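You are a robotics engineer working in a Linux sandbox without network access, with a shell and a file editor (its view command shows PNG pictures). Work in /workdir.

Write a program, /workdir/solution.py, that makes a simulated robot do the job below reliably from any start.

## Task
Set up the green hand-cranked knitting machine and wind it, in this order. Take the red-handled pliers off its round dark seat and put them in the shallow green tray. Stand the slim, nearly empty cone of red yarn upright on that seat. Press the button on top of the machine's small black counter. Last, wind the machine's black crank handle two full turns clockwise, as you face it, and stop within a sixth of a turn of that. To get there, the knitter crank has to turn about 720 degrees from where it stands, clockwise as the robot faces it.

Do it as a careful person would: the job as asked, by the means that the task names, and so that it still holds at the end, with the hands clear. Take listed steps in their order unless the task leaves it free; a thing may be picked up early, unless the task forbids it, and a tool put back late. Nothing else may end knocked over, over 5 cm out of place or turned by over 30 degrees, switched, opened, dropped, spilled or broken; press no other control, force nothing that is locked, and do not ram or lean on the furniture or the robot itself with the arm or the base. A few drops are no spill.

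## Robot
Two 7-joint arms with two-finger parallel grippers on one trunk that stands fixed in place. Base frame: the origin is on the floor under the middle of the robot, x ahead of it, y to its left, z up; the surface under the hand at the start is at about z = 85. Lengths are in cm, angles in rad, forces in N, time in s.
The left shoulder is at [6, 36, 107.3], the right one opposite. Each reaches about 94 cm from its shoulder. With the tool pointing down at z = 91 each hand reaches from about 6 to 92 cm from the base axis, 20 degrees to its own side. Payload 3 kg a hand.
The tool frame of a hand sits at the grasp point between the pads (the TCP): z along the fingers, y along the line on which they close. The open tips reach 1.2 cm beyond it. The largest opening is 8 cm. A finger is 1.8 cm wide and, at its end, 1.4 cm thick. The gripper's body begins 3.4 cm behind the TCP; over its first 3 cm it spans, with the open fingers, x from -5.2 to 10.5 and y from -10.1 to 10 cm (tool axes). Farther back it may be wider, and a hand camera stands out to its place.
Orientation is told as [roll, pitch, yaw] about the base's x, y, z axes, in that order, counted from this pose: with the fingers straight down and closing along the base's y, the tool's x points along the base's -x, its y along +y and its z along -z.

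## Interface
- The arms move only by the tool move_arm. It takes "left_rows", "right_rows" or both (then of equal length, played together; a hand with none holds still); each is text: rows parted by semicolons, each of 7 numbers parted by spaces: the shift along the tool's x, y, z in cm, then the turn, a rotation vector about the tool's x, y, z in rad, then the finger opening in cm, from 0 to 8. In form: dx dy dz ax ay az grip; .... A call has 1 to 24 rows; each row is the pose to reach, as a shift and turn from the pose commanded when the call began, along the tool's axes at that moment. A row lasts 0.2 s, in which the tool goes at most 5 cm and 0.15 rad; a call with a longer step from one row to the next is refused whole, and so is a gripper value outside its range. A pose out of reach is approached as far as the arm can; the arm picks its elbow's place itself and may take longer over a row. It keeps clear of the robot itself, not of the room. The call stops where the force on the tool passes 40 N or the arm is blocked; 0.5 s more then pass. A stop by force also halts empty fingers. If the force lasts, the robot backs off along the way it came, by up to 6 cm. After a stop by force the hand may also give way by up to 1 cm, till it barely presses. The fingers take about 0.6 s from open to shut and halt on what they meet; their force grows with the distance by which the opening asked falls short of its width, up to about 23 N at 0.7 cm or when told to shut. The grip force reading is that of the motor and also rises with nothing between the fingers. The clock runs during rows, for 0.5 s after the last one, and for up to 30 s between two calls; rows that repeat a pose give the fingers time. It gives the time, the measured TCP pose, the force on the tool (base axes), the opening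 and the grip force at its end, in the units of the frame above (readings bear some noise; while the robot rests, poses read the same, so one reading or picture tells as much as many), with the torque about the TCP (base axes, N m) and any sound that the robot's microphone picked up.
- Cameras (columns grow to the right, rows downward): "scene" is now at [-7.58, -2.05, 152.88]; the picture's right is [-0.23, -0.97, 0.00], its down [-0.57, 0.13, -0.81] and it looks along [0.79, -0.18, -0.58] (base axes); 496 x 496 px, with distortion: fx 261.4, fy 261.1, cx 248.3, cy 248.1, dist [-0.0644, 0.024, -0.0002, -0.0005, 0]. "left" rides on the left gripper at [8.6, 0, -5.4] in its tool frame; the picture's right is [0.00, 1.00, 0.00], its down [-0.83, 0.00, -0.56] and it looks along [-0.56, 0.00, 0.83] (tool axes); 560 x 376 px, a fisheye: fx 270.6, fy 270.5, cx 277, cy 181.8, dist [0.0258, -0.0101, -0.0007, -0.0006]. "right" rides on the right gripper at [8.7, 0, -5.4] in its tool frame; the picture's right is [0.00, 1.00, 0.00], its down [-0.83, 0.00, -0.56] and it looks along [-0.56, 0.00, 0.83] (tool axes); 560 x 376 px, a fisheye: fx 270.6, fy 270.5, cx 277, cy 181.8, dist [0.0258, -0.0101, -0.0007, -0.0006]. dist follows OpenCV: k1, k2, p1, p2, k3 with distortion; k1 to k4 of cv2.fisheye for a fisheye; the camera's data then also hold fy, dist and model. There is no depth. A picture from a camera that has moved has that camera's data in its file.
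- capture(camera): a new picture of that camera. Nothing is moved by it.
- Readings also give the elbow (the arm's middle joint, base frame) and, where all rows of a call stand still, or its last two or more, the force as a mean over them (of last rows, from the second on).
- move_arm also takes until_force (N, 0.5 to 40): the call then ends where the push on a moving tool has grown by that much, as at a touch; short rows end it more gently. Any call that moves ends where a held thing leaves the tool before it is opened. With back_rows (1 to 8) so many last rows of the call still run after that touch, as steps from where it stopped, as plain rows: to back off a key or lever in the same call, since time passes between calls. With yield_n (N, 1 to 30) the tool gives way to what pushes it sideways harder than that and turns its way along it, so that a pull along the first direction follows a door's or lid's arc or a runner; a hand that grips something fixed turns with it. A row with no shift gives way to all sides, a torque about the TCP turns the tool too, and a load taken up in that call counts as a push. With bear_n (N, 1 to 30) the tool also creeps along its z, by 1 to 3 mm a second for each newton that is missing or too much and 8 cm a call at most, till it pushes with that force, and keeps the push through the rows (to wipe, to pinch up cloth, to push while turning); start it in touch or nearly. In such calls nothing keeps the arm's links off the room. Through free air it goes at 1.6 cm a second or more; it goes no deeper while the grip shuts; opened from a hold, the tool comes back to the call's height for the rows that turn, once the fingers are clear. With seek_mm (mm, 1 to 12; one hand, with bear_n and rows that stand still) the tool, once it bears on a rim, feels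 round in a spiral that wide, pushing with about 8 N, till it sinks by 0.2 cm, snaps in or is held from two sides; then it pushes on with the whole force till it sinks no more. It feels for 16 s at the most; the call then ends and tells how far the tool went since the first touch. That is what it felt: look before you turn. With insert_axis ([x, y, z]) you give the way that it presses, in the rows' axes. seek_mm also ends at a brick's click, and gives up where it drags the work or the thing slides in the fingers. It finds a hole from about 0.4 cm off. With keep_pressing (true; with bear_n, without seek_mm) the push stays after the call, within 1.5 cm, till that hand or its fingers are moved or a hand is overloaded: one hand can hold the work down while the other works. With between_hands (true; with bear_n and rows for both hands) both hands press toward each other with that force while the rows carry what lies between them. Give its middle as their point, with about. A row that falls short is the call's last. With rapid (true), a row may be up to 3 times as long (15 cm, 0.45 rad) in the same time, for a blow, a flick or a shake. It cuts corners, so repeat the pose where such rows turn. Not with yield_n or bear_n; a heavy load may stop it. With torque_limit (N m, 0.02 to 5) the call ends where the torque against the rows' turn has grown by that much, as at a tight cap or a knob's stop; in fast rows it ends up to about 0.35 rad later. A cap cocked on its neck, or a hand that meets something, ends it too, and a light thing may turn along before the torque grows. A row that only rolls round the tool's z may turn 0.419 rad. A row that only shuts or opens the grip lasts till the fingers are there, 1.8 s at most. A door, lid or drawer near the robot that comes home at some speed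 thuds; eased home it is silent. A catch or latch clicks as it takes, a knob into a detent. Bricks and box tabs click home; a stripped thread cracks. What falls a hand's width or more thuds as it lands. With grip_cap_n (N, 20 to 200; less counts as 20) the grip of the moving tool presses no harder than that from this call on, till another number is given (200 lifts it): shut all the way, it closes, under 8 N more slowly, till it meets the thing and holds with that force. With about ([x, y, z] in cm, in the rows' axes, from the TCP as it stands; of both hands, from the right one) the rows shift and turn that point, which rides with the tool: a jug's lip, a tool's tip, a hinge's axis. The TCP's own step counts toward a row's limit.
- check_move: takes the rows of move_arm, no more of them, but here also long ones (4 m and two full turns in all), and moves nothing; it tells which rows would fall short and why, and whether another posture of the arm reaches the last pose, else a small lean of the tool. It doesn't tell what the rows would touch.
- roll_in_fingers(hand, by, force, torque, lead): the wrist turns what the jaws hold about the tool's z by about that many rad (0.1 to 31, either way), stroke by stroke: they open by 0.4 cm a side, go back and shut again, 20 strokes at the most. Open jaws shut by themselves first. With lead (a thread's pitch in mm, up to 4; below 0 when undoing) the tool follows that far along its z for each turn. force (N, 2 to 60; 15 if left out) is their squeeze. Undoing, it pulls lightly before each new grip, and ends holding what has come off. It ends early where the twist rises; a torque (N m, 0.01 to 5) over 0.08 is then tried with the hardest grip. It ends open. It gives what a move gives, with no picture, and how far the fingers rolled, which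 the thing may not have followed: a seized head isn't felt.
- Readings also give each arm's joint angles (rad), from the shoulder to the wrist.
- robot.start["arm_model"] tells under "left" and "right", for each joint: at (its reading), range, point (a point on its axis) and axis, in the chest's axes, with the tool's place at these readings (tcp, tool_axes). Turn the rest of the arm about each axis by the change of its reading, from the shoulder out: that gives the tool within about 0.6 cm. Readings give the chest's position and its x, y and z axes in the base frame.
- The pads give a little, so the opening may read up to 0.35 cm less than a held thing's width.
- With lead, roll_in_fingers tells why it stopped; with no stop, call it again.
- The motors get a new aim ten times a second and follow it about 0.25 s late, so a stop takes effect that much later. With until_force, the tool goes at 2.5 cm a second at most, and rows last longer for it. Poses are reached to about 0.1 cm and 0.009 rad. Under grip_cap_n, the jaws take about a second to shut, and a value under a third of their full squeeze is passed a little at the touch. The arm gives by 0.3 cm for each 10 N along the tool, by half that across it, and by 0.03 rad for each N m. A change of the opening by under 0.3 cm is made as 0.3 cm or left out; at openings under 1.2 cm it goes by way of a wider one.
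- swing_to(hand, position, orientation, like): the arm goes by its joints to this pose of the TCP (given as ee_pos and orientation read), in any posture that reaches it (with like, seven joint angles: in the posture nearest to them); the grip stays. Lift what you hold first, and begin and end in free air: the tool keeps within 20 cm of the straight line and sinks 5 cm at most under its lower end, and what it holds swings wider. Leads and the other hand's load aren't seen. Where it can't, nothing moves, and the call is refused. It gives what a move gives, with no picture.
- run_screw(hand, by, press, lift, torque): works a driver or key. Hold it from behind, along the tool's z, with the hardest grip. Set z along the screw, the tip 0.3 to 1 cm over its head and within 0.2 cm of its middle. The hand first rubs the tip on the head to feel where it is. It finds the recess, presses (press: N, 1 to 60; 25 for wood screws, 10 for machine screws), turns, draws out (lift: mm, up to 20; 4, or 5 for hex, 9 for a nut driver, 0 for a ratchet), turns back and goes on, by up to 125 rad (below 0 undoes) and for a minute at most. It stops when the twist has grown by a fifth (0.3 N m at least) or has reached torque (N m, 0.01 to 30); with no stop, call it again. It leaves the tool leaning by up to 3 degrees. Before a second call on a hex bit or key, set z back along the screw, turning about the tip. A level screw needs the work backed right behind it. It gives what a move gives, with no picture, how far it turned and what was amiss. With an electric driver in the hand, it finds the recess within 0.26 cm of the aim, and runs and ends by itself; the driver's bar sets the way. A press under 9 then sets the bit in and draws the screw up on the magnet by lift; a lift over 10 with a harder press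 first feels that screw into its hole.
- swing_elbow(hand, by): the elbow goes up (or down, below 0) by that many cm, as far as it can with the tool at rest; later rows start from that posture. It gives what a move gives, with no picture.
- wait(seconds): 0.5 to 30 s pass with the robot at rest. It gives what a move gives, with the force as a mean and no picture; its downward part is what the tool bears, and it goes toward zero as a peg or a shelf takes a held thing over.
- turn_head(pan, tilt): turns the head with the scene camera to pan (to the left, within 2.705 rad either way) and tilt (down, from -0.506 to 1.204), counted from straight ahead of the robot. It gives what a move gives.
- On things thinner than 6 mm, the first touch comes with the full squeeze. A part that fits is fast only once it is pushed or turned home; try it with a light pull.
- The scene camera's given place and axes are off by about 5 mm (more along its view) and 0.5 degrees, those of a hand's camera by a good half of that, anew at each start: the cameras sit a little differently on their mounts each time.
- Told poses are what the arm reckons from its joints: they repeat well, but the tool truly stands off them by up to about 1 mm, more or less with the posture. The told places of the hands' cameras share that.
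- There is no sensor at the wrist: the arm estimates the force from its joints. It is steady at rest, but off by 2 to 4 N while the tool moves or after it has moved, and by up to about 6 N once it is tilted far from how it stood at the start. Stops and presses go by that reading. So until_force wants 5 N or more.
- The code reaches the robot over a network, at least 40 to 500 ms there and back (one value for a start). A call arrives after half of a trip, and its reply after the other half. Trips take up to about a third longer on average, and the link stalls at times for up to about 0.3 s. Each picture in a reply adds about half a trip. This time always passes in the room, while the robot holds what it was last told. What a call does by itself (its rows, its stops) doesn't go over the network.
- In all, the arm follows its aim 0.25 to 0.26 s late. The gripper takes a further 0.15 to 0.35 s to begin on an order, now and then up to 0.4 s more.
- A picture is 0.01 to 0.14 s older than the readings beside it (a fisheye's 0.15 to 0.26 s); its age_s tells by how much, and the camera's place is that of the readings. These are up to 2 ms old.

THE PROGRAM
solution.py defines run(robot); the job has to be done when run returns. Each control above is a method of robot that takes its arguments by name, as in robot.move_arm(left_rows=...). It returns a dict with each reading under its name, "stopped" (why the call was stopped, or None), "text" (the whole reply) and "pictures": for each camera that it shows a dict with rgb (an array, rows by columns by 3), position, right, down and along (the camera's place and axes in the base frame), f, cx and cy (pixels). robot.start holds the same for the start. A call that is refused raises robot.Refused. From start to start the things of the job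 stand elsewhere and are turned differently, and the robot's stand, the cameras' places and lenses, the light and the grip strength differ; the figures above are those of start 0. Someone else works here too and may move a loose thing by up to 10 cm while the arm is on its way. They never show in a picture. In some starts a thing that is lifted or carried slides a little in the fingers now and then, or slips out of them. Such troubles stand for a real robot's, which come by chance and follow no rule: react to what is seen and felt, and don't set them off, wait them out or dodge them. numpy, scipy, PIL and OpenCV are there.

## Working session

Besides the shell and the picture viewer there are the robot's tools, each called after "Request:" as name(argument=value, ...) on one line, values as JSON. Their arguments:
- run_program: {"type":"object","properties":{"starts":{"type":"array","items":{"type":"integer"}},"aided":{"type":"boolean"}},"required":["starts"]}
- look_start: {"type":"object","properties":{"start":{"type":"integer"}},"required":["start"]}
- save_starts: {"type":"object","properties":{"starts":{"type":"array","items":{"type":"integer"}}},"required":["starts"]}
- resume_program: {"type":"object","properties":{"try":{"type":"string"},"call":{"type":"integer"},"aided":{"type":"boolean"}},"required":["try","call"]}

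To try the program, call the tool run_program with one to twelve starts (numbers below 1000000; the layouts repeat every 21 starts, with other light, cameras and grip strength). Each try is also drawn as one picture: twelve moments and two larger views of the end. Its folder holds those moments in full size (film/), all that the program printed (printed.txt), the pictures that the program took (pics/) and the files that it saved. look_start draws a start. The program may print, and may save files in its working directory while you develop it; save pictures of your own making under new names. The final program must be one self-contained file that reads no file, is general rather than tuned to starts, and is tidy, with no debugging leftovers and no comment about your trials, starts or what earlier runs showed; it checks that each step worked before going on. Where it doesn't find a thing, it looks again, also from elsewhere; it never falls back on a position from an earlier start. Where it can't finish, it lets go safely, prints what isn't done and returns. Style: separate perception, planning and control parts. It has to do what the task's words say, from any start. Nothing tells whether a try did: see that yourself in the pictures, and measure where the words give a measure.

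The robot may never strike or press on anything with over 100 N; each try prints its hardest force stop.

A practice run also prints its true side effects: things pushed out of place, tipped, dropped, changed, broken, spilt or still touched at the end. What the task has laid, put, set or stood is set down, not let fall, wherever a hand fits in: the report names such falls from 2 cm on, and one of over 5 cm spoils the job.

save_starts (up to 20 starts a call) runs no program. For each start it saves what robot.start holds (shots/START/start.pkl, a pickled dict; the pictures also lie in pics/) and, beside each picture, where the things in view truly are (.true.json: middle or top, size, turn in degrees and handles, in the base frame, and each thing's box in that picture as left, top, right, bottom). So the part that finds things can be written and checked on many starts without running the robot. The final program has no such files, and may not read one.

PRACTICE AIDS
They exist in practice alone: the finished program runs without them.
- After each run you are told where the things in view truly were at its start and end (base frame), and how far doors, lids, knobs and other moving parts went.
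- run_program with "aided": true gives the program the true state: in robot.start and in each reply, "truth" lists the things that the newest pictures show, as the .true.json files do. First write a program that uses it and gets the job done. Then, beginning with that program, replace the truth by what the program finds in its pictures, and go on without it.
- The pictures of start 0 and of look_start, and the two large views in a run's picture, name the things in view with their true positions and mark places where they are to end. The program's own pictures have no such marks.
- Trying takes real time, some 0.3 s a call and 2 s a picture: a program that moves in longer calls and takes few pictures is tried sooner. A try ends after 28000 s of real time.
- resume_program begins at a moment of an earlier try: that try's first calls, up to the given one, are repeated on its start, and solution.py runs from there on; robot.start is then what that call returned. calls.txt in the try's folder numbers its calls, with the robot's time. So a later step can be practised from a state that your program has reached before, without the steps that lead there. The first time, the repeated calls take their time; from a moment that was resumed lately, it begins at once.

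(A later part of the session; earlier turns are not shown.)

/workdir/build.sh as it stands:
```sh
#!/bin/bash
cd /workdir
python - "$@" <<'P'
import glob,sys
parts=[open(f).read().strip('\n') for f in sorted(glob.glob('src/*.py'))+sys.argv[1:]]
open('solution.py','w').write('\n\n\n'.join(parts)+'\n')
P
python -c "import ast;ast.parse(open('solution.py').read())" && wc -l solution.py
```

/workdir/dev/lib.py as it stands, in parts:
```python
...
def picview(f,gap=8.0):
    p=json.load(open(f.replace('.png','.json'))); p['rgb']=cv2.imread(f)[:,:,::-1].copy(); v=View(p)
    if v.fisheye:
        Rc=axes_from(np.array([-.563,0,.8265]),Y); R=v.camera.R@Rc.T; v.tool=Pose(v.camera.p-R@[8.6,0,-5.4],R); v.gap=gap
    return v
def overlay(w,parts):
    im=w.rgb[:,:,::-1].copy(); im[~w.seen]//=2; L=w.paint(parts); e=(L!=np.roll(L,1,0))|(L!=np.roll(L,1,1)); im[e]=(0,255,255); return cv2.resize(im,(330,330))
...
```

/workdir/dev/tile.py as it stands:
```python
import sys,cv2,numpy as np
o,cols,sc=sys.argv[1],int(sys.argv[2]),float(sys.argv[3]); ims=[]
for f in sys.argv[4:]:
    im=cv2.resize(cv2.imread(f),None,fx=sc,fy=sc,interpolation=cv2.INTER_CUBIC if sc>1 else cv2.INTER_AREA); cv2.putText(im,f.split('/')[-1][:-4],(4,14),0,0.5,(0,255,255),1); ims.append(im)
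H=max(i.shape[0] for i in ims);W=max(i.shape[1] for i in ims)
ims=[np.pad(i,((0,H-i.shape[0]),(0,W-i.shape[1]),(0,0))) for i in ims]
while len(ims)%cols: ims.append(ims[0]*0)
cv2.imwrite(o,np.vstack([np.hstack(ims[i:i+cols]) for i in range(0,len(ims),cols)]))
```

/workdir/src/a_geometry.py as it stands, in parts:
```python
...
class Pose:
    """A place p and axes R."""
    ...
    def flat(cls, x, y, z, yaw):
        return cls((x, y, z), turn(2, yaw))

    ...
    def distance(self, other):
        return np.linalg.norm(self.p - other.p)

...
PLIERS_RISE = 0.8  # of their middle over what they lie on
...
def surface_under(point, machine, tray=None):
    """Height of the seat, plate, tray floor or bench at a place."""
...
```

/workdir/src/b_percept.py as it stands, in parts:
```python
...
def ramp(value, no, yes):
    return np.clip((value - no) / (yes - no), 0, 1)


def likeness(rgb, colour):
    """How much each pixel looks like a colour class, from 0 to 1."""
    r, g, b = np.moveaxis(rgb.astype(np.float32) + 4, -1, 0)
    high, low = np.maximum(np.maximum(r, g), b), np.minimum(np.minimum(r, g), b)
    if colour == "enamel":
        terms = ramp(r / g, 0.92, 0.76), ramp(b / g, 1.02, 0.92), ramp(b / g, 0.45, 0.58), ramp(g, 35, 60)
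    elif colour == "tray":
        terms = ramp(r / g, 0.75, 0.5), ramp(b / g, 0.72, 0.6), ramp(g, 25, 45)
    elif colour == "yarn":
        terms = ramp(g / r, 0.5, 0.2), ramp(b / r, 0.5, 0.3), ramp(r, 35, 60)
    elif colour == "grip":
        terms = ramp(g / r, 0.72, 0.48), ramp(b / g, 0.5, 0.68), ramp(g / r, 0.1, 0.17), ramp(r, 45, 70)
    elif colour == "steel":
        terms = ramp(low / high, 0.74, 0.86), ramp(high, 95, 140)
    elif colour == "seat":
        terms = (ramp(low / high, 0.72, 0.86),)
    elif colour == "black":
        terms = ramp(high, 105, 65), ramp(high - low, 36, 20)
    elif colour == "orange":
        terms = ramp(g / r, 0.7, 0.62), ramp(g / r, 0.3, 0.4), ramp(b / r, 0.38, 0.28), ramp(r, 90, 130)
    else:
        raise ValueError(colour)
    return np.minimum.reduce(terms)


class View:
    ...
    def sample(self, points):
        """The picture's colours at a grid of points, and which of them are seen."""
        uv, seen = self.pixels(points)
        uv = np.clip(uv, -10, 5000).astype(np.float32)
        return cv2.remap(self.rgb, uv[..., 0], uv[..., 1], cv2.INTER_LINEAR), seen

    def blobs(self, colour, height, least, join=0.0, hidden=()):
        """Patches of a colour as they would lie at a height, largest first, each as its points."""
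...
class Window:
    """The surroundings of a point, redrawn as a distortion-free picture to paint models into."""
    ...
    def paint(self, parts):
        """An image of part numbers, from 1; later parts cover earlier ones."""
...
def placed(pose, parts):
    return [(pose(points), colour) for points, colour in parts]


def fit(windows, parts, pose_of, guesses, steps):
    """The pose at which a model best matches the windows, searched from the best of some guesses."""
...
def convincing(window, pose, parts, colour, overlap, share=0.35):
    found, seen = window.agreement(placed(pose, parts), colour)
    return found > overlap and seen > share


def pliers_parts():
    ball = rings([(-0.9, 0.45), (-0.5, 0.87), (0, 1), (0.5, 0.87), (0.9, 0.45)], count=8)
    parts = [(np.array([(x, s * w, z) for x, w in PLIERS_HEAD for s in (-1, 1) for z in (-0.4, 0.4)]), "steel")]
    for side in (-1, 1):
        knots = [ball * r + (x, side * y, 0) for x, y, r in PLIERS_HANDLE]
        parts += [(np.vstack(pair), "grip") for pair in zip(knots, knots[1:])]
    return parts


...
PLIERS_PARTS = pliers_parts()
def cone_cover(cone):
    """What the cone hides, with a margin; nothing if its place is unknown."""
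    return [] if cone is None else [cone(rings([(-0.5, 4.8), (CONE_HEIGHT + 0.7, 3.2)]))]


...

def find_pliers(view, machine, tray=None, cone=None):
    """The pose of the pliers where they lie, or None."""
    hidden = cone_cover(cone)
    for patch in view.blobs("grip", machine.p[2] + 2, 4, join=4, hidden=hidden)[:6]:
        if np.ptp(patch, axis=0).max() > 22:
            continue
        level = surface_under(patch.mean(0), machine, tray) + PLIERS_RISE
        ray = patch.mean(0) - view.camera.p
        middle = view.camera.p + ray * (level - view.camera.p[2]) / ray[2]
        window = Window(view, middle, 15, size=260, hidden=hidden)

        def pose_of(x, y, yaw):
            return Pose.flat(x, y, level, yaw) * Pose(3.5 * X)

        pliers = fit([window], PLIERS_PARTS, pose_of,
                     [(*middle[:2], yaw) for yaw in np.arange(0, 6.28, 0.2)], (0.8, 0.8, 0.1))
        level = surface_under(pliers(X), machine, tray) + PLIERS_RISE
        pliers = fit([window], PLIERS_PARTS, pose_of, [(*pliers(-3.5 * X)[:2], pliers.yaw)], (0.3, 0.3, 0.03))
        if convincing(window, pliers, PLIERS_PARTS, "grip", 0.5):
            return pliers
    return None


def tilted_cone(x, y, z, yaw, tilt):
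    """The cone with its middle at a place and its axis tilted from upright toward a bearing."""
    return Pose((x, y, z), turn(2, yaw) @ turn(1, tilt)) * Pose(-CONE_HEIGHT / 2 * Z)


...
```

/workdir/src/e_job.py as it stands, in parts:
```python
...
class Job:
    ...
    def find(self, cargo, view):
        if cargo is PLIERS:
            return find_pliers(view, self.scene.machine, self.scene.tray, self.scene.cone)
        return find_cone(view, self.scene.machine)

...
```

View /workdir/dev/c1.png

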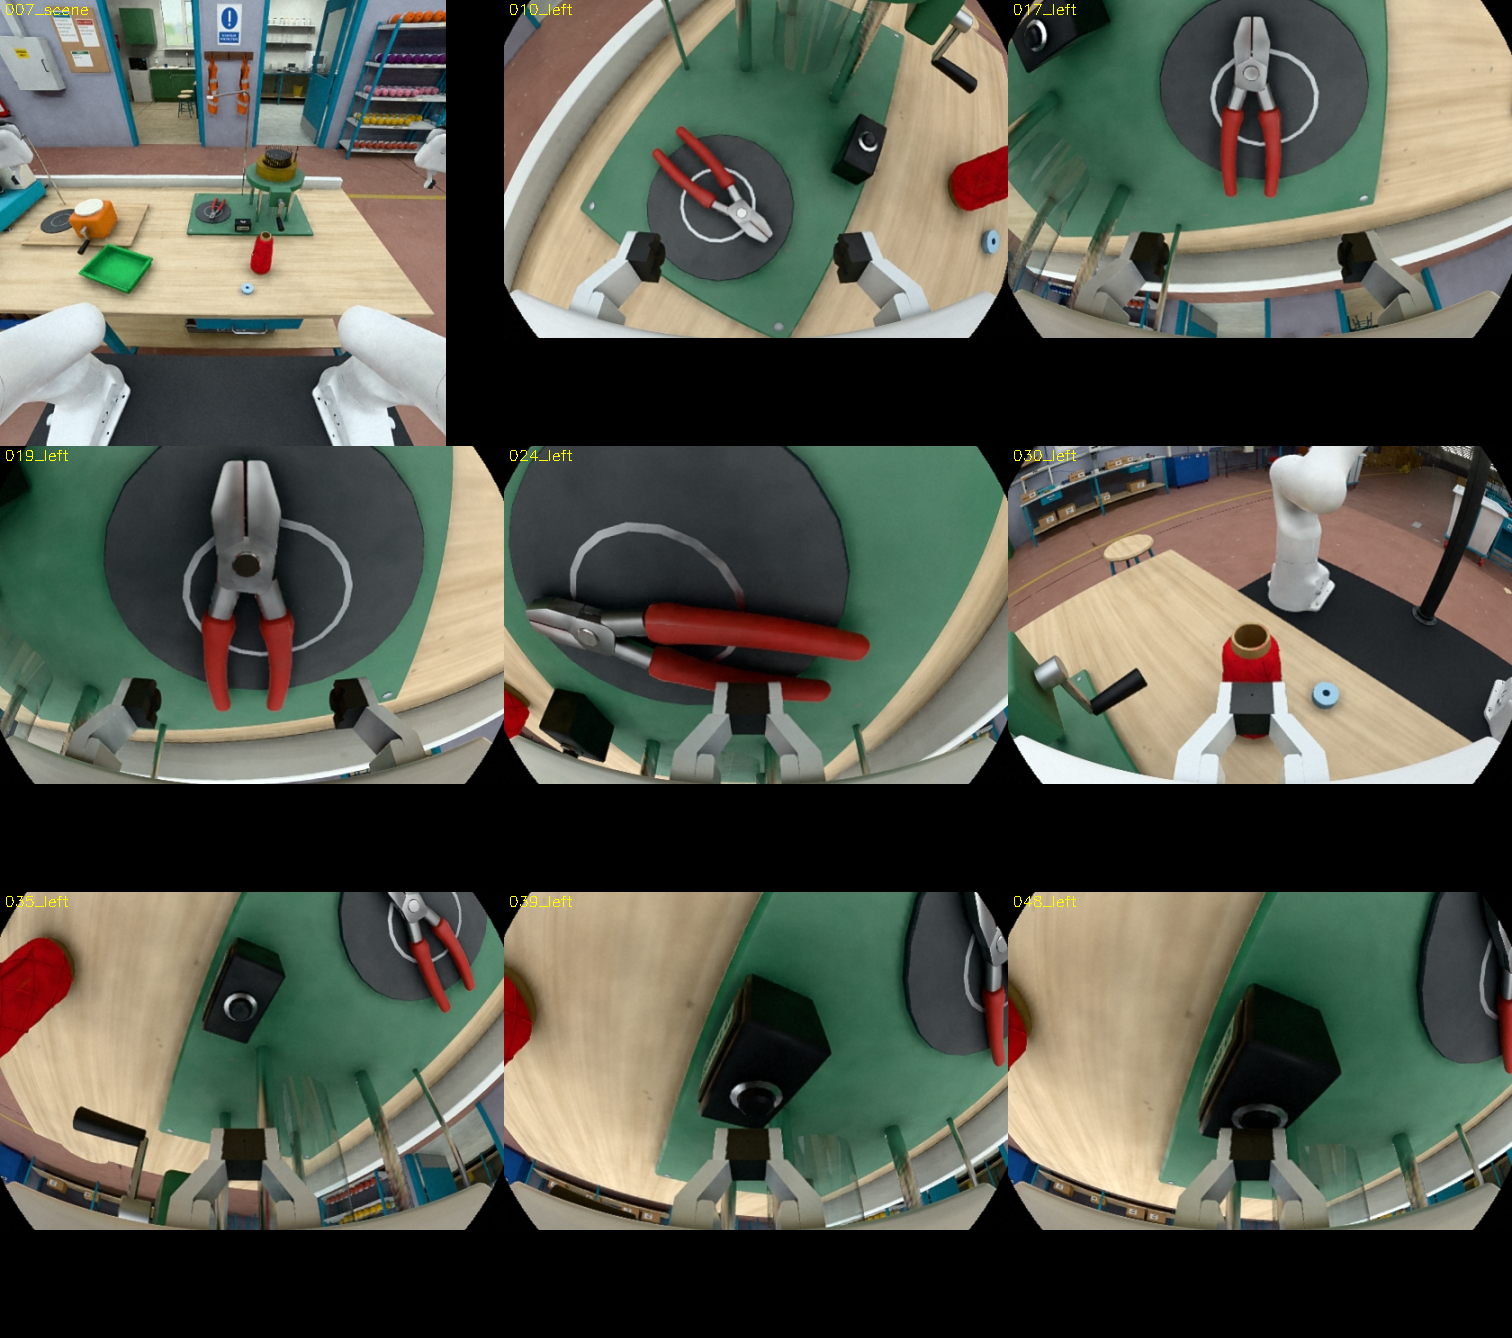

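```bash
cd /workdir && cat > dev/t2.py <<'E'
exec(open('dev/lib.py').read())
ims=[]
for f in ['010','017','019','024']:
    v=picview(f'runs/006_start17/pics/{f}_left.png',0 if f=='024' else 8)
    pl=Pose.flat(77.7,3.3,87.9,2.89)
    w=Window(v,pl.p,12,260)
    ims.append(np.vstack([overlay(w,placed(pl,PLIERS_PARTS))]+[cv2.resize(cv2.cvtColor((likeness(w.rgb,c)*255).astype(np.uint8),cv2.COLOR_GRAY2BGR),(330,330)) for c in('steel','grip')]))
    L=w.paint(placed(pl,PLIERS_PARTS)); px=w.rgb[(L==1)&w.seen]; print(f,np.percentile(px,[10,50,90],axis=0).tolist(), 'seat',v.sample(np.array([[[76-2,5+6.,87.1]]]))[0])
cv2.imwrite('dev/c1.png',np.hstack(ims))
E
python dev/t2.py
```

```text
010 [[42.0, 47.0, 48.0], [168.0, 170.0, 169.0], [195.0, 200.0, 201.0]] seat [[[72 77 79]]]
017 [[107.0, 103.0, 103.0], [144.0, 147.0, 146.0], [170.0, 174.0, 174.0]] seat [[[69 75 77]]]
019 [[44.10000000000001, 46.0, 46.0], [96.0, 97.0, 96.5], [166.0, 170.0, 169.0]] seat [[[60 67 69]]]
024 [[9.0, 14.0, 13.0], [82.0, 86.0, 83.0], [160.0, 157.39999999999998, 157.0]] seat [[[56 63 64]]]
```

View /workdir/dev/c1.png

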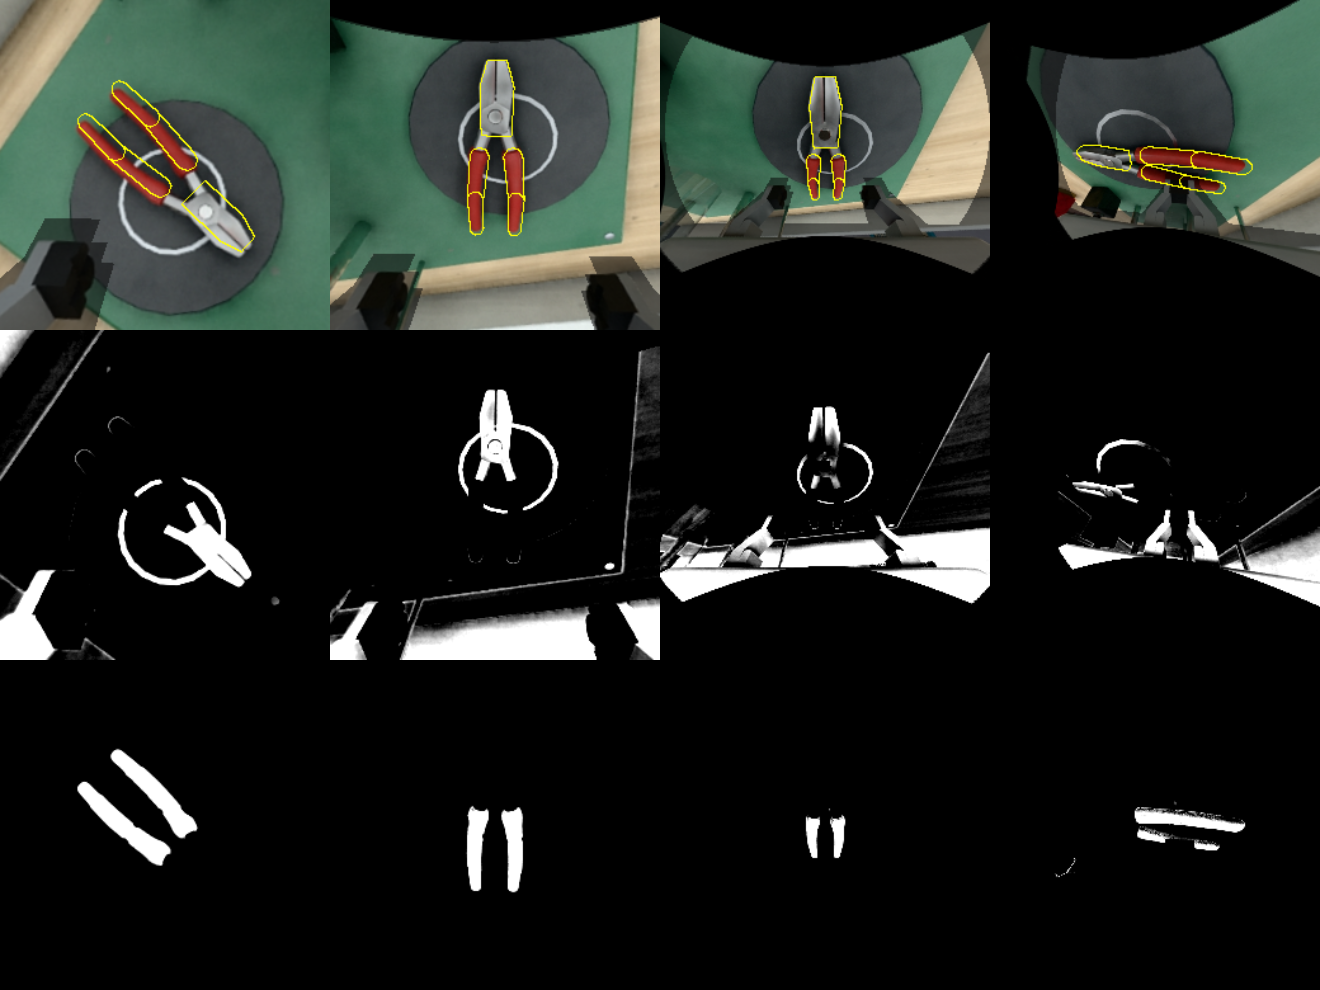

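```bash
cd /workdir && python - <<'E'
exec(open('dev/lib.py').read())
v=picview('runs/006_start17/pics/024_left.png',0)
for y in range(172,215,3): print(y,v.rgb[y,260],v.rgb[y,330])
v=picview('runs/006_start17/pics/030_left.png',0)
for y in range(196,262,5): print(y,v.rgb[y,270],v.rgb[y,250])
E
```

```text
172 [44 17 17] [41 44 46]
175 [34  9  9] [40 44 45]
178 [25  7  8] [30 33 33]
181 [16  5  5] [27 30 30]
184 [41  9  7] [21 25 25]
187 [69  9  2] [14 18 18]
190 [82 10  3] [ 9 11 14]
193 [98 17  6] [11  3  6]
196 [108  19   9] [57  4  0]
199 [118  25  17] [82  8  3]
202 [126  37  29] [100  12   5]
205 [135  48  43] [112  14   7]
208 [138  44  38] [122  17   9]
211 [130  37  31] [134  28  21]
214 [124  34  26] [140  35  31]
196 [193 168 124] [214 194 162]
201 [67 44 14] [201 179 143]
206 [65 41 11] [207 181 136]
211 [63 38  8] [211 185 140]
216 [56 31  4] [203 174 129]
221 [53 27  2] [121  88  47]
226 [194 154 114] [138  79  47]
231 [104  80  42] [180   9  18]
236 [131  54  31] [182   8  22]
241 [169   9  21] [166   7  19]
246 [162   5  19] [154   3  17]
251 [154   3  16] [149   5  17]
256 [134   1  10] [133   1  12]
261 [121   9  14] [119  22  28]
```

```bash
cd /workdir && python - <<'E'
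s=open('src/b_percept.py').read()
s=s.replace('''    elif colour == "grip":
        terms = ramp(g / r, 0.72, 0.48), ramp(b / g, 0.5, 0.68), ramp(g / r, 0.1, 0.17), ramp(r, 45, 70)
    elif colour == "steel":
        terms = ramp(low / high, 0.74, 0.86), ramp(high, 95, 140)
''','''    elif colour == "red":
        terms = ramp(g / r, 0.72, 0.48), ramp((g - b) / r, 0.22, 0.13), ramp(r, 35, 60)
    elif colour == "grip":
        terms = likeness(rgb, "red"), ramp(g / r, 0.1, 0.17)
    elif colour == "steel":
        terms = ramp(low / high, 0.74, 0.86), 0.45 + 0.55 * ramp(high, 85, 135)
''')
s=s.replace('''parts += [(np.vstack(pair), "grip") for pair''','''parts += [(np.vstack(pair), "red") for pair''')
old=s[s.index('def find_pliers('):s.index('def tilted_cone')]
new='''def find_pliers(view, machine, tray=None, cone=None, guess=None):
    """The pose of the pliers where they lie, or None. They are looked for near a guess first."""
    hidden = cone_cover(cone)

    def lying(window, level, guesses):
        def pose_of(x, y, yaw):
            return Pose.flat(x, y, level, yaw) * Pose(3.5 * X)

        rough = fit([window], PLIERS_PARTS, pose_of, guesses, (0.8, 0.8, 0.1))
        level = surface_under(rough(X), machine, tray) + PLIERS_RISE
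        return fit([window], PLIERS_PARTS, pose_of, [(*rough(-3.5 * X)[:2], rough.yaw)], (0.3, 0.3, 0.03))

    if guess is not None:
        window = Window(view, guess(-X), 11, size=320, hidden=hidden)
        pliers = lying(window, guess.p[2], [(*guess(-3.5 * X)[:2], guess.yaw)])
        if pliers.distance(guess) < 1.5 and convincing(window, pliers, PLIERS_PARTS, "red", 0.68, 0.5):
            return pliers
    for patch in view.blobs("grip", machine.p[2] + 2, 4, join=4, hidden=hidden)[:6]:
        if np.ptp(patch, axis=0).max() > 22:
            continue
        level = surface_under(patch.mean(0), machine, tray) + PLIERS_RISE
        ray = patch.mean(0) - view.camera.p
        middle = view.camera.p + ray * (level - view.camera.p[2]) / ray[2]
        window = Window(view, middle, 15, size=320, hidden=hidden)
        pliers = lying(window, level, [(*middle[:2], yaw) for yaw in np.arange(0, 6.28, 0.2)])
        if convincing(window, pliers, PLIERS_PARTS, "red", 0.5, 0.6):
            return pliers
    return None


'''
s=s.replace(old,new)
open('src/b_percept.py','w').write(s)
s=open('src/e_job.py').read()
s=s.replace("self.scene.tray, self.scene.cone)","self.scene.tray, self.scene.cone, self.scene.pliers)")
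open('src/e_job.py','w').write(s)
E
cat dev/ev1.py; ./build.sh dev/dbg.py
```

```text
exec(open('dev/lib.py').read())
import os
from collections import defaultdict
E=defaultdict(list); t0=time.time()
def err(a,b,sym=2*np.pi): return None if a is None else [*(a.p-b.p)[:2],np.degrees((a.yaw-b.yaw+sym/2)%sym-sym/2)]
for s in sorted(map(int,os.listdir('shots'))):
    d,T=load(s); m,tray,c,pl=true_poses(T)
    for k,v in views(d).items():
        kk='scene' if k=='scene' else 'hand'
        r=dict(mach=err(find_machine(v) if k=='scene' else refine_machine(v,m.moved((1,-1,0)),cone_cover(c)),m),tray=err(find_tray(v,85),tray,np.pi),pl=err(find_pliers(v,m,tray,c),pl))
        cc=find_cone(v,m); r['cone']=None if cc is None else [*(cc.p-c.p)[:2],0 if upright(cc) else 90]
        b=find_button(v,m); r['btn']=None if b is None else [*(b-m(BUTTON))[:2],0]
        a=find_crank(v,m); r['crank']=None if a is None else [0,0,np.degrees(a)]
        for n,e in r.items():
            E[kk,n].append(e)
            if e is not None and (np.hypot(*e[:2])>(2.5 if kk=='scene' else 1.1) or abs(e[2])>12): print(s,k,n,np.array(e))
for k,v in E.items():
    a=np.array([e for e in v if e is not None]); print(k,len(a),'/',len(v),'med',np.median(a,0),'p90',np.percentile(np.abs(a),90,axis=0))
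print(time.time()-t0)
1344 solution.py
```

Request:
run_program(starts=[17], aided=true)

```text
start 17: the program ran to its end; ended at 182 s after 107 calls; force stops 0; side effects: none; picture: runs/007_start17/film.png
truly, at the start (base frame, cm): pliers middle [77.6, 4.3, 87.9], turned 166.0 degrees; passed sample tray top [41.5, 39.1, 85.4], turned -109.0 degrees; nearly empty cone middle [43.6, -14.1, 93.7], turned 81.0 degrees; knitter supply seat top [76.0, 5.0, 87.1], turned -90.0 degrees; knitter zero button middle [64.0, -8.5, 91.6], slid to -0.0 (shut 0.0, open 0.4); knitter crank middle [57.8, -22.0, 99.0], turned to 0.0 degrees (shut 0.0, open 360.0); knitter cam ring middle [77.0, -22.2, 110.3], turned to 0.0 degrees (shut 0.0, open 360.0); hand winder platter middle [63.0, 55.5, 98.7], turned to 0.0 degrees (shut 0.0, open 360.0)
truly, at the end (base frame, cm): pliers middle [42.0, 38.6, 86.2], turned -87.0 degrees; passed sample tray top [41.5, 39.1, 85.4], turned -109.0 degrees; nearly empty cone middle [75.9, 5.5, 95.8], turned 112.0 degrees; knitter supply seat top [76.0, 5.0, 87.1], turned -90.0 degrees; knitter zero button middle [64.0, -8.5, 91.6], slid to -0.0 (shut 0.0, open 0.4); knitter crank middle [57.8, -22.2, 99.0], turned to 717.4 degrees (shut 0.0, open 360.0); hand winder platter middle [63.0, 55.5, 98.7], turned to 0.0 degrees (shut 0.0, open 360.0); hand winder crank middle [51.7, 55.5, 90.2], turned to 0.0 degrees (shut 0.0, open 360.0); passed sample tray middle [41.5, 39.1, 86.7], turned -109.0 degrees
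truly, parts that move: knitter zero button slides from 0 (shut) to 4 (open) mm: -0 at the start, -0 to 4 on the way, -0 at the end; knitter crank turns from 0 (shut) to 360 (open) degrees: 0 at the start, 0 to 717.4 on the way, 717.4 at the end; knitter cam ring turns from 0 (shut) to 360 (open) degrees: 0 at the start, 0 to 0 on the way, 0 at the end; hand winder platter turns from 0 (shut) to 360 (open) degrees: 0 at the start, 0 to 0 on the way, 0 at the end; hand winder crank turns from 0 (shut) to 360 (open) degrees: 0 at the start, 0 to 0 on the way, 0 at the end; guides drawer slides from 0 (shut) to 360 (open) mm: 0 at the start, 0 to 0 on the way, 0 at the end
28.06, 106.86] o=[-1.178, 0.469, 1.766] F=[-2.3, 3.3, 3.1] gap=5.58/0.1
   #95 move_arm l n=9 t=160.2 p=[55.13, -28.74, 103.5] o=[-1.22, 0.0, 1.581] F=[-3.4, 5.2, 1.2] gap=5.58/0.0
   #96 capture left
      true pliers [42.0, 38.6, 86.2] -87.0 1 None
      true nearly empty cone [75.9, 5.5, 95.8] 112.0 0 None
      true knitter zero button [64.0, -8.5, 91.6] None None -0.0
      true knitter crank [57.8, -26.5, 103.6] None None 628.4
crank after 10.995574287564276 -1.6219353071795855
   #97 move_arm l n=24 t=165.8 p=[54.96, -28.85, 103.55] o=[1.213, 0.22, -1.642] F=[-3.6, 5.0, 0.8] gap=5.58/0.0
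   #98 move_arm l n=2 t=166.8 p=[55.1, -28.85, 103.48] o=[1.22, 0.002, -1.562] F=[-3.4, 3.7, 0.7] gap=5.58/0.0
   #99 capture left
      true pliers [42.0, 38.6, 86.2] -87.0 1 None
      true nearly empty cone [75.9, 5.5, 95.8] 112.0 0 None
      true knitter zero button [64.0, -8.5, 91.6] None None -0.0
      true knitter crank [57.8, -26.5, 103.6] None None 628.4
crank before 10.995574287564276 -1.596935307179587
   #100 move_arm l n=19 t=171.5 p=[54.95, -21.72, 96.46] o=[0.002, 1.22, -3.135] F=[-1.5, 3.8, 0.6] gap=5.58/0.0
   #101 capture left
      true pliers [42.0, 38.6, 86.2] -87.0 1 None
      true nearly empty cone [75.9, 5.5, 95.8] 112.0 0 None
      true knitter zero button [64.0, -8.5, 91.6] None None -0.0
      true knitter crank [57.8, -22.2, 99.0] None None 717.4
crank after 12.566370614359172 -0.05125000000000018
   #102 move_arm l n=5 t=173.5 p=[45.94, -21.96, 98.55] o=[0.0, 1.222, -3.131] F=[-4.1, 3.8, 1.4] gap=5.58/0.2
   #103 capture left
      true pliers [42.0, 38.6, 86.2] -87.0 1 None
      true nearly empty cone [75.9, 5.5, 95.8] 112.0 0 None
      true knitter zero button [64.0, -8.5, 91.6] None None -0.0
      true knitter crank [57.8, -22.2, 99.0] None None 717.4
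crank -0.0444353071795869
   #104 swing_to l n=1 t=176.2 p=[57.8, 1.88, 132.04] o=[1.115, 0.97, -1.489] F=[-3.2, 4.9, 0.2] gap=5.58/0.1 q=[ 0.82 -0.03  0.04  1.83 -1.37  1.28 -0.85] d=0.03
   #105 swing_to l n=1 t=177.8 p=[45.76, 31.36, 153.61] o=[1.198, 0.442, -0.911] F=[-4.0, 2.4, -0.8] gap=5.58/0.0 q=[ 0.44 -0.57  0.09  1.84 -1.13  1.48 -0.82] d=0.03
   #106 swing_to l n=1 t=180.2 p=[42.1, 46.81, 137.81] o=[0.62, 0.043, -0.33] F=[-4.0, -1.2, -2.3] gap=5.58/0.2 q=[-0.06 -0.63  0.05  2.01 -0.56  1.56 -0.41] d=0.01
   #107 swing_to l n=1 t=181.8 p=[33.72, 52.99, 127.09] o=[-0.002, -0.003, 0.554] F=[1.0, -0.5, -0.3] gap=5.58/0.0 q=[-0.53 -0.7  -0.01  2.2  -0.01  1.64  0.01] d=0.02
```

```bash
cd /workdir && grep -v "true knitter\|true " runs/007_start17/printed.txt | cut -c1-170 | sed -n 14,135p; python dev/tile.py dev/c1.png 4 0.7 $(ls runs/007_start17/pics/*.png | tail -n +7)
```

```text
   #13 move_arm l n=1 t=22.3 p=[76.45, 4.13, 100.58] o=[-0.002, -0.103, -0.241] F=[-0.4, 1.2, -0.1] gap=7.99/0.0
   #14 capture left
seen (array([77.49,  3.29, 87.9 ]), np.float64(2.891875))
   #15 move_arm l n=5 t=24.2 p=[76.98, 3.32, 92.49] o=[0.002, -0.11, -0.249] F=[-1.0, 1.5, 1.1] gap=7.99/0.1
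   #16 capture left
seen (array([77.71,  3.28, 87.9 ]), np.float64(2.8909375))
   #17 move_arm l n=8 t=26.7 p=[77.44, 3.44, 88.59] o=[0.0, -0.103, -0.257] F=[-0.3, 0.9, 0.1] gap=7.99/0.1
   #18 move_arm l n=2 t=28.6 p=[77.44, 3.45, 88.59] o=[0.0, -0.103, -0.257] F=[-0.3, 0.7, 0.0] gap=4.92/23.0
   #19 capture left
   #20 move_arm l n=2 t=29.9 p=[77.46, 3.46, 91.04] o=[0.0, -0.101, -0.256] F=[0.6, 0.6, -2.3] gap=4.92/22.3
   #21 capture left
   #22 move_arm l n=24 t=35.5 p=[44.09, 37.19, 90.97] o=[0.001, -0.101, 1.534] F=[-1.8, -0.1, -2.4] gap=4.92/23.1
   #23 move_arm l n=1 t=36.4 p=[42.62, 38.62, 90.95] o=[-0.003, -0.108, 1.606] F=[-0.4, 0.2, -1.7] gap=4.92/23.2
   #24 capture left
   #25 move_arm l n=4 t=38.5 p=[42.66, 38.65, 87.69] o=[-0.003, -0.106, 1.614] F=[-1.1, -0.6, -2.1] gap=4.92/22.8
   #26 move_arm l n=10 t=40.5 p=[42.66, 38.68, 86.91] o=[-0.002, -0.108, 1.614] F=[-1.2, -0.6, -2.3] gap=4.92/22.2 STOP stopped in row 7 (left hand): the force on the too
touch at [-0.03  0.01  0.06]
   #27 move_arm l n=2 t=41.7 p=[42.69, 38.67, 86.92] o=[-0.004, -0.108, 1.614] F=[-1.1, -0.6, 0.0] gap=6.2/0.1
   #28 move_arm l n=6 t=43.6 p=[42.73, 38.08, 98.85] o=[-0.002, -0.106, 1.615] F=[-0.4, 0.9, -0.5] gap=6.2/0.0
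   #29 move_arm l n=2 t=45.0 p=[42.73, 38.07, 98.87] o=[-0.001, -0.108, 1.615] F=[-0.4, 0.9, -0.3] gap=7.99/0.1
   #30 capture left
placed (array([42.87, 39.02, 86.2 ]), np.float64(-1.5066827181510405))
   #31 swing_to l n=1 t=48.5 p=[42.91, 24.28, 98.59] o=[0.115, 0.372, 1.587] F=[1.2, 0.8, -0.4] gap=7.99/0.0 q=[ 0.05 -0.33  0.12  2.66  0.54  0.93  1.38] d=0.00
   #32 swing_to l n=1 t=50.3 p=[42.94, 9.1, 102.01] o=[0.136, 0.906, 1.585] F=[3.6, 1.3, 2.2] gap=7.99/0.1 q=[ 0.11 -0.22  0.25  2.57  1.23  1.03  1.06] d=0.02
   #33 swing_to l n=1 t=52.0 p=[43.5, -3.75, 108.61] o=[-0.031, 1.451, 1.54] F=[4.8, 2.0, 0.8] gap=7.99/0.1 q=[ 0.25 -0.11  0.3   2.48  1.93  1.13  0.72] d=0.11
   #34 move_arm l n=1 t=52.9 p=[43.49, -3.73, 108.6] o=[0.049, 1.452, 1.62] F=[4.8, 1.9, 1.1] gap=7.99/0.1
   #35 capture left
seen (array([ 43.74, -14.2 ,  85.  ]), np.float64(0.0))
   #36 move_arm l n=5 t=54.7 p=[43.77, -7.75, 99.64] o=[-0.047, 1.445, 1.522] F=[5.0, 2.1, 1.9] gap=7.99/0.0
   #37 capture left
seen (array([ 43.74, -14.25,  85.  ]), np.float64(0.0))
   #38 move_arm l n=14 t=58.4 p=[43.78, -14.23, 97.44] o=[0.035, 1.452, 1.602] F=[5.4, 3.0, 1.9] gap=7.99/0.1
   #39 move_arm l n=2 t=60.5 p=[43.73, -14.27, 97.45] o=[0.028, 1.452, 1.604] F=[4.8, 3.2, 1.5] gap=5.64/22.7
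   #40 capture left
   #41 move_arm l n=3 t=62.2 p=[43.75, -14.22, 101.33] o=[0.031, 1.452, 1.609] F=[4.7, 2.0, 1.1] gap=5.64/22.5
   #42 capture left
   #43 move_arm l n=21 t=67.3 p=[76.26, 5.19, 101.21] o=[0.018, 1.449, 2.117] F=[1.7, 4.4, 2.8] gap=5.64/23.6
   #44 capture left
   #45 move_arm l n=1 t=68.5 p=[76.13, 5.31, 100.4] o=[0.019, 1.451, 2.119] F=[2.9, 4.6, 3.3] gap=5.64/23.3
   #46 move_arm l n=10 t=70.6 p=[76.11, 5.34, 99.53] o=[0.014, 1.45, 2.112] F=[2.7, 4.2, 3.2] gap=5.64/22.7 STOP stopped in row 7 (left hand): the force on the tool chang
touch at [-0.02 -0.02  0.03]
   #47 move_arm l n=2 t=72.0 p=[76.11, 5.34, 99.52] o=[0.014, 1.45, 2.112] F=[2.5, 4.4, 3.0] gap=7.99/0.1
   #48 move_arm l n=9 t=75.2 p=[71.0, 13.8, 110.7] o=[0.012, 1.451, 2.112] F=[1.9, 4.2, 1.6] gap=7.99/0.1
   #49 move_arm l n=2 t=76.2 p=[71.0, 13.8, 110.7] o=[0.014, 1.45, 2.112] F=[1.7, 4.3, 1.7] gap=7.99/0.0
   #50 capture left
placed (array([76.13,  5.55, 87.1 ]), np.float64(0.0))
   #51 swing_to l n=1 t=79.2 p=[66.9, 2.55, 107.66] o=[-0.935, 0.673, 0.492] F=[5.4, 2.9, 1.6] gap=7.99/0.1 q=[0.1  0.34 0.25 1.83 1.26 0.95 0.38] d=0.01
   #52 swing_to l n=1 t=80.9 p=[64.0, -4.02, 103.88] o=[-0.613, 0.009, -0.227] F=[2.1, 1.2, -0.7] gap=7.99/0.1 q=[ 0.28  0.45  0.24  1.63  0.59  0.99 -0.04] d=0.01
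   #53 swing_to l n=1 t=82.6 p=[64.38, -8.65, 102.37] o=[0.0, -0.145, -1.156] F=[-1.4, 1.6, -1.1] gap=7.99/0.1 q=[ 0.44  0.57  0.26  1.43 -0.08  1.03 -0.47] d=0.01
   #54 move_arm l n=1 t=83.4 p=[64.49, -8.54, 102.38] o=[0.002, -0.155, -1.143] F=[-0.7, 1.3, -0.3] gap=7.99/0.2
   #55 capture left
button [63.74 -8.74 92.1 ] [64.24 -8.24 92.1 ]
   #56 move_arm l n=2 t=85.5 p=[64.47, -8.56, 102.41] o=[0.004, -0.157, -1.143] F=[-0.7, 1.3, 0.0] gap=0.0/15.1
   #57 move_arm l n=6 t=89.4 p=[63.87, -9.1, 94.2] o=[-0.005, -0.152, -1.152] F=[0.2, 0.9, 0.7] gap=0.0/15.2
   #58 capture left
   #59 move_arm l n=1 t=90.4 p=[63.89, -9.09, 93.72] o=[-0.002, -0.145, -1.152] F=[0.1, 1.4, 1.1] gap=0.0/14.5
   #60 move_arm l n=1 t=91.3 p=[63.96, -9.08, 93.63] o=[0.007, -0.148, -1.143] F=[-0.5, 1.6, 1.1] gap=0.0/15.0
   #61 move_arm l n=1 t=92.1 p=[63.84, -9.22, 93.35] o=[-0.005, -0.152, -1.152] F=[-0.2, -0.3, 1.9] gap=0.0/15.1
   #62 move_arm l n=1 t=92.9 p=[63.91, -9.13, 93.24] o=[-0.005, -0.152, -1.152] F=[-0.8, -0.8, 3.5] gap=0.0/14.7
   #63 move_arm l n=1 t=93.8 p=[64.01, -9.11, 93.09] o=[0.005, -0.148, -1.144] F=[-0.9, -0.7, 3.8] gap=0.0/15.1 heard=click
   #64 move_arm l n=1 t=94.6 p=[63.96, -9.1, 92.98] o=[0.007, -0.15, -1.15] F=[0.5, -0.6, 7.5] gap=0.0/14.5
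   #65 move_arm l n=1 t=95.4 p=[63.96, -9.08, 92.97] o=[0.001, -0.16, -1.148] F=[1.2, 0.6, 13.9] gap=0.0/14.8
   #66 capture left
   #67 move_arm l n=5 t=97.4 p=[63.79, -9.2, 101.62] o=[-0.005, -0.143, -1.148] F=[-0.3, 1.5, -0.2] gap=0.0/15.2
   #68 move_arm l n=2 t=100.0 p=[63.87, -9.19, 101.58] o=[-0.005, -0.143, -1.155] F=[0.2, 0.7, 0.4] gap=5.58/0.0
   #69 swing_to l n=1 t=101.5 p=[56.34, -10.62, 127.9] o=[0.476, -0.108, -1.574] F=[-1.7, 1.2, 0.3] gap=5.58/0.0 q=[ 0.55  0.18  0.3   1.46 -0.36  1.13 -0.63] d=0.07
   #70 swing_to l n=1 t=103.1 p=[54.06, -15.36, 111.99] o=[0.594, 0.618, -2.002] F=[-2.8, 2.8, 1.0] gap=5.58/0.0 q=[ 0.78  0.34  0.24  1.64 -1.    1.12 -0.76] d=0.01
   #71 swing_to l n=1 t=104.8 p=[45.98, -21.86, 98.45] o=[-0.005, 1.224, 3.141] F=[-2.7, 4.4, 1.9] gap=5.58/0.1 q=[ 1.02  0.5   0.16  1.83 -1.63  1.1  -0.89] d=0.01
   #72 move_arm l n=1 t=105.6 p=[46.0, -21.84, 98.5] o=[0.002, 1.222, -3.131] F=[-2.7, 4.4, 2.1] gap=5.58/0.1
   #73 capture left
crank 0.0025000000000005977
   #74 move_arm l n=10 t=110.3 p=[54.95, -21.84, 96.58] o=[0.002, 1.216, -3.124] F=[-3.5, 3.8, 1.8] gap=5.58/0.1
   #75 move_arm l n=1 t=111.2 p=[54.91, -21.85, 96.46] o=[0.0, 1.225, -3.135] F=[-3.1, 3.8, 1.9] gap=5.58/0.0
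   #76 capture left
crank before 0 -0.0031853071795854724
   #77 move_arm l n=19 t=115.8 p=[54.93, -14.81, 103.47] o=[-1.215, -0.004, 1.574] F=[-4.2, 5.5, 1.5] gap=5.58/0.0
   #78 capture left
crank after 1.5707963267948966 1.5624999999999991
   #79 move_arm l n=24 t=121.5 p=[54.91, -14.76, 103.51] o=[1.216, 0.222, -1.635] F=[-2.6, 3.8, 1.2] gap=5.58/0.0
   #80 move_arm l n=2 t=122.6 p=[54.9, -14.83, 103.54] o=[1.216, 0.0, -1.562] F=[-3.6, 4.3, 2.2] gap=5.58/0.1
   #81 capture left
crank before 1.5707963267948966 1.5337500000000004
   #82 move_arm l n=24 t=128.2 p=[54.89, -27.98, 106.91] o=[-1.179, 0.473, 1.761] F=[-3.0, 4.6, 1.7] gap=5.58/0.2
   #83 move_arm l n=9 t=130.7 p=[55.11, -28.8, 103.38] o=[-1.222, 0.0, 1.585] F=[-3.7, 4.7, 0.2] gap=5.58/0.1
   #84 capture left
crank after 4.71238898038469 -1.595685307179587
   #85 move_arm l n=24 t=136.3 p=[54.99, -28.85, 103.57] o=[1.208, 0.223, -1.651] F=[-2.2, 3.9, 2.3] gap=5.58/0.1
   #86 move_arm l n=2 t=137.3 p=[55.0, -28.8, 103.49] o=[1.224, 0.0, -1.56] F=[-2.7, 4.9, 0.0] gap=5.58/0.1
   #87 capture left
crank before 4.71238898038469 -1.5744353071795865
   #88 move_arm l n=24 t=143.0 p=[55.02, -15.75, 100.08] o=[-1.178, 0.469, 1.763] F=[-0.9, 3.4, -0.5] gap=5.61/0.7
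   #89 move_arm l n=9 t=145.4 p=[54.83, -14.79, 103.48] o=[-1.216, 0.004, 1.579] F=[-4.0, 4.5, 2.0] gap=5.58/0.1
   #90 capture left
crank after 7.853981633974483 1.5749999999999997
   #91 move_arm l n=24 t=151.1 p=[54.9, -14.82, 103.51] o=[1.211, 0.222, -1.641] F=[-3.9, 4.4, -0.4] gap=5.58/0.0
   #92 move_arm l n=2 t=152.1 p=[54.89, -14.8, 103.51] o=[1.22, 0.002, -1.569] F=[-3.6, 4.4, 0.7] gap=5.58/0.1
   #93 capture left
crank before 7.853981633974483 1.5350000000000008
   #94 move_arm l n=24 t=157.7 p=[55.03, -28.06, 106.86] o=[-1.178, 0.469, 1.766] F=[-2.3, 3.3, 3.1] gap=5.58/0.1
   #95 move_arm l n=9 t=160.2 p=[55.13, -28.74, 103.5] o=[-1.22, 0.0, 1.581] F=[-3.4, 5.2, 1.2] gap=5.58/0.0
   #96 capture left
crank after 10.995574287564276 -1.6219353071795855
   #97 move_arm l n=24 t=165.8 p=[54.96, -28.85, 103.55] o=[1.213, 0.22, -1.642] F=[-3.6, 5.0, 0.8] gap=5.58/0.0
   #98 move_arm l n=2 t=166.8 p=[55.1, -28.85, 103.48] o=[1.22, 0.002, -1.562] F=[-3.4, 3.7, 0.7] gap=5.58/0.0
   #99 capture left
crank before 10.995574287564276 -1.596935307179587
   #100 move_arm l n=19 t=171.5 p=[54.95, -21.72, 96.46] o=[0.002, 1.22, -3.135] F=[-1.5, 3.8, 0.6] gap=5.58/0.0
   #101 capture left
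crank after 12.566370614359172 -0.05125000000000018
   #102 move_arm l n=5 t=173.5 p=[45.94, -21.96, 98.55] o=[0.0, 1.222, -3.131] F=[-4.1, 3.8, 1.4] gap=5.58/0.2
   #103 capture left
crank -0.0444353071795869
   #104 swing_to l n=1 t=176.2 p=[57.8, 1.88, 132.04] o=[1.115, 0.97, -1.489] F=[-3.2, 4.9, 0.2] gap=5.58/0.1 q=[ 0.82 -0.03  0.04  1.83 -1.37  1.28 -0.85] d=0.03
   #105 swing_to l n=1 t=177.8 p=[45.76, 31.36, 153.61] o=[1.198, 0.442, -0.911] F=[-4.0, 2.4, -0.8] gap=5.58/0.0 q=[ 0.44 -0.57  0.09  1.84 -1.13  1.48 -0.82] d=0.03
   #106 swing_to l n=1 t=180.2 p=[42.1, 46.81, 137.81] o=[0.62, 0.043, -0.33] F=[-4.0, -1.2, -2.3] gap=5.58/0.2 q=[-0.06 -0.63  0.05  2.01 -0.56  1.56 -0.41] d=0.01
   #107 swing_to l n=1 t=181.8 p=[33.72, 52.99, 127.09] o=[-0.002, -0.003, 0.554] F=[1.0, -0.5, -0.3] gap=5.58/0.0 q=[-0.53 -0.7  -0.01  2.2  -0.01  1.64  0.01] d=0.02
```

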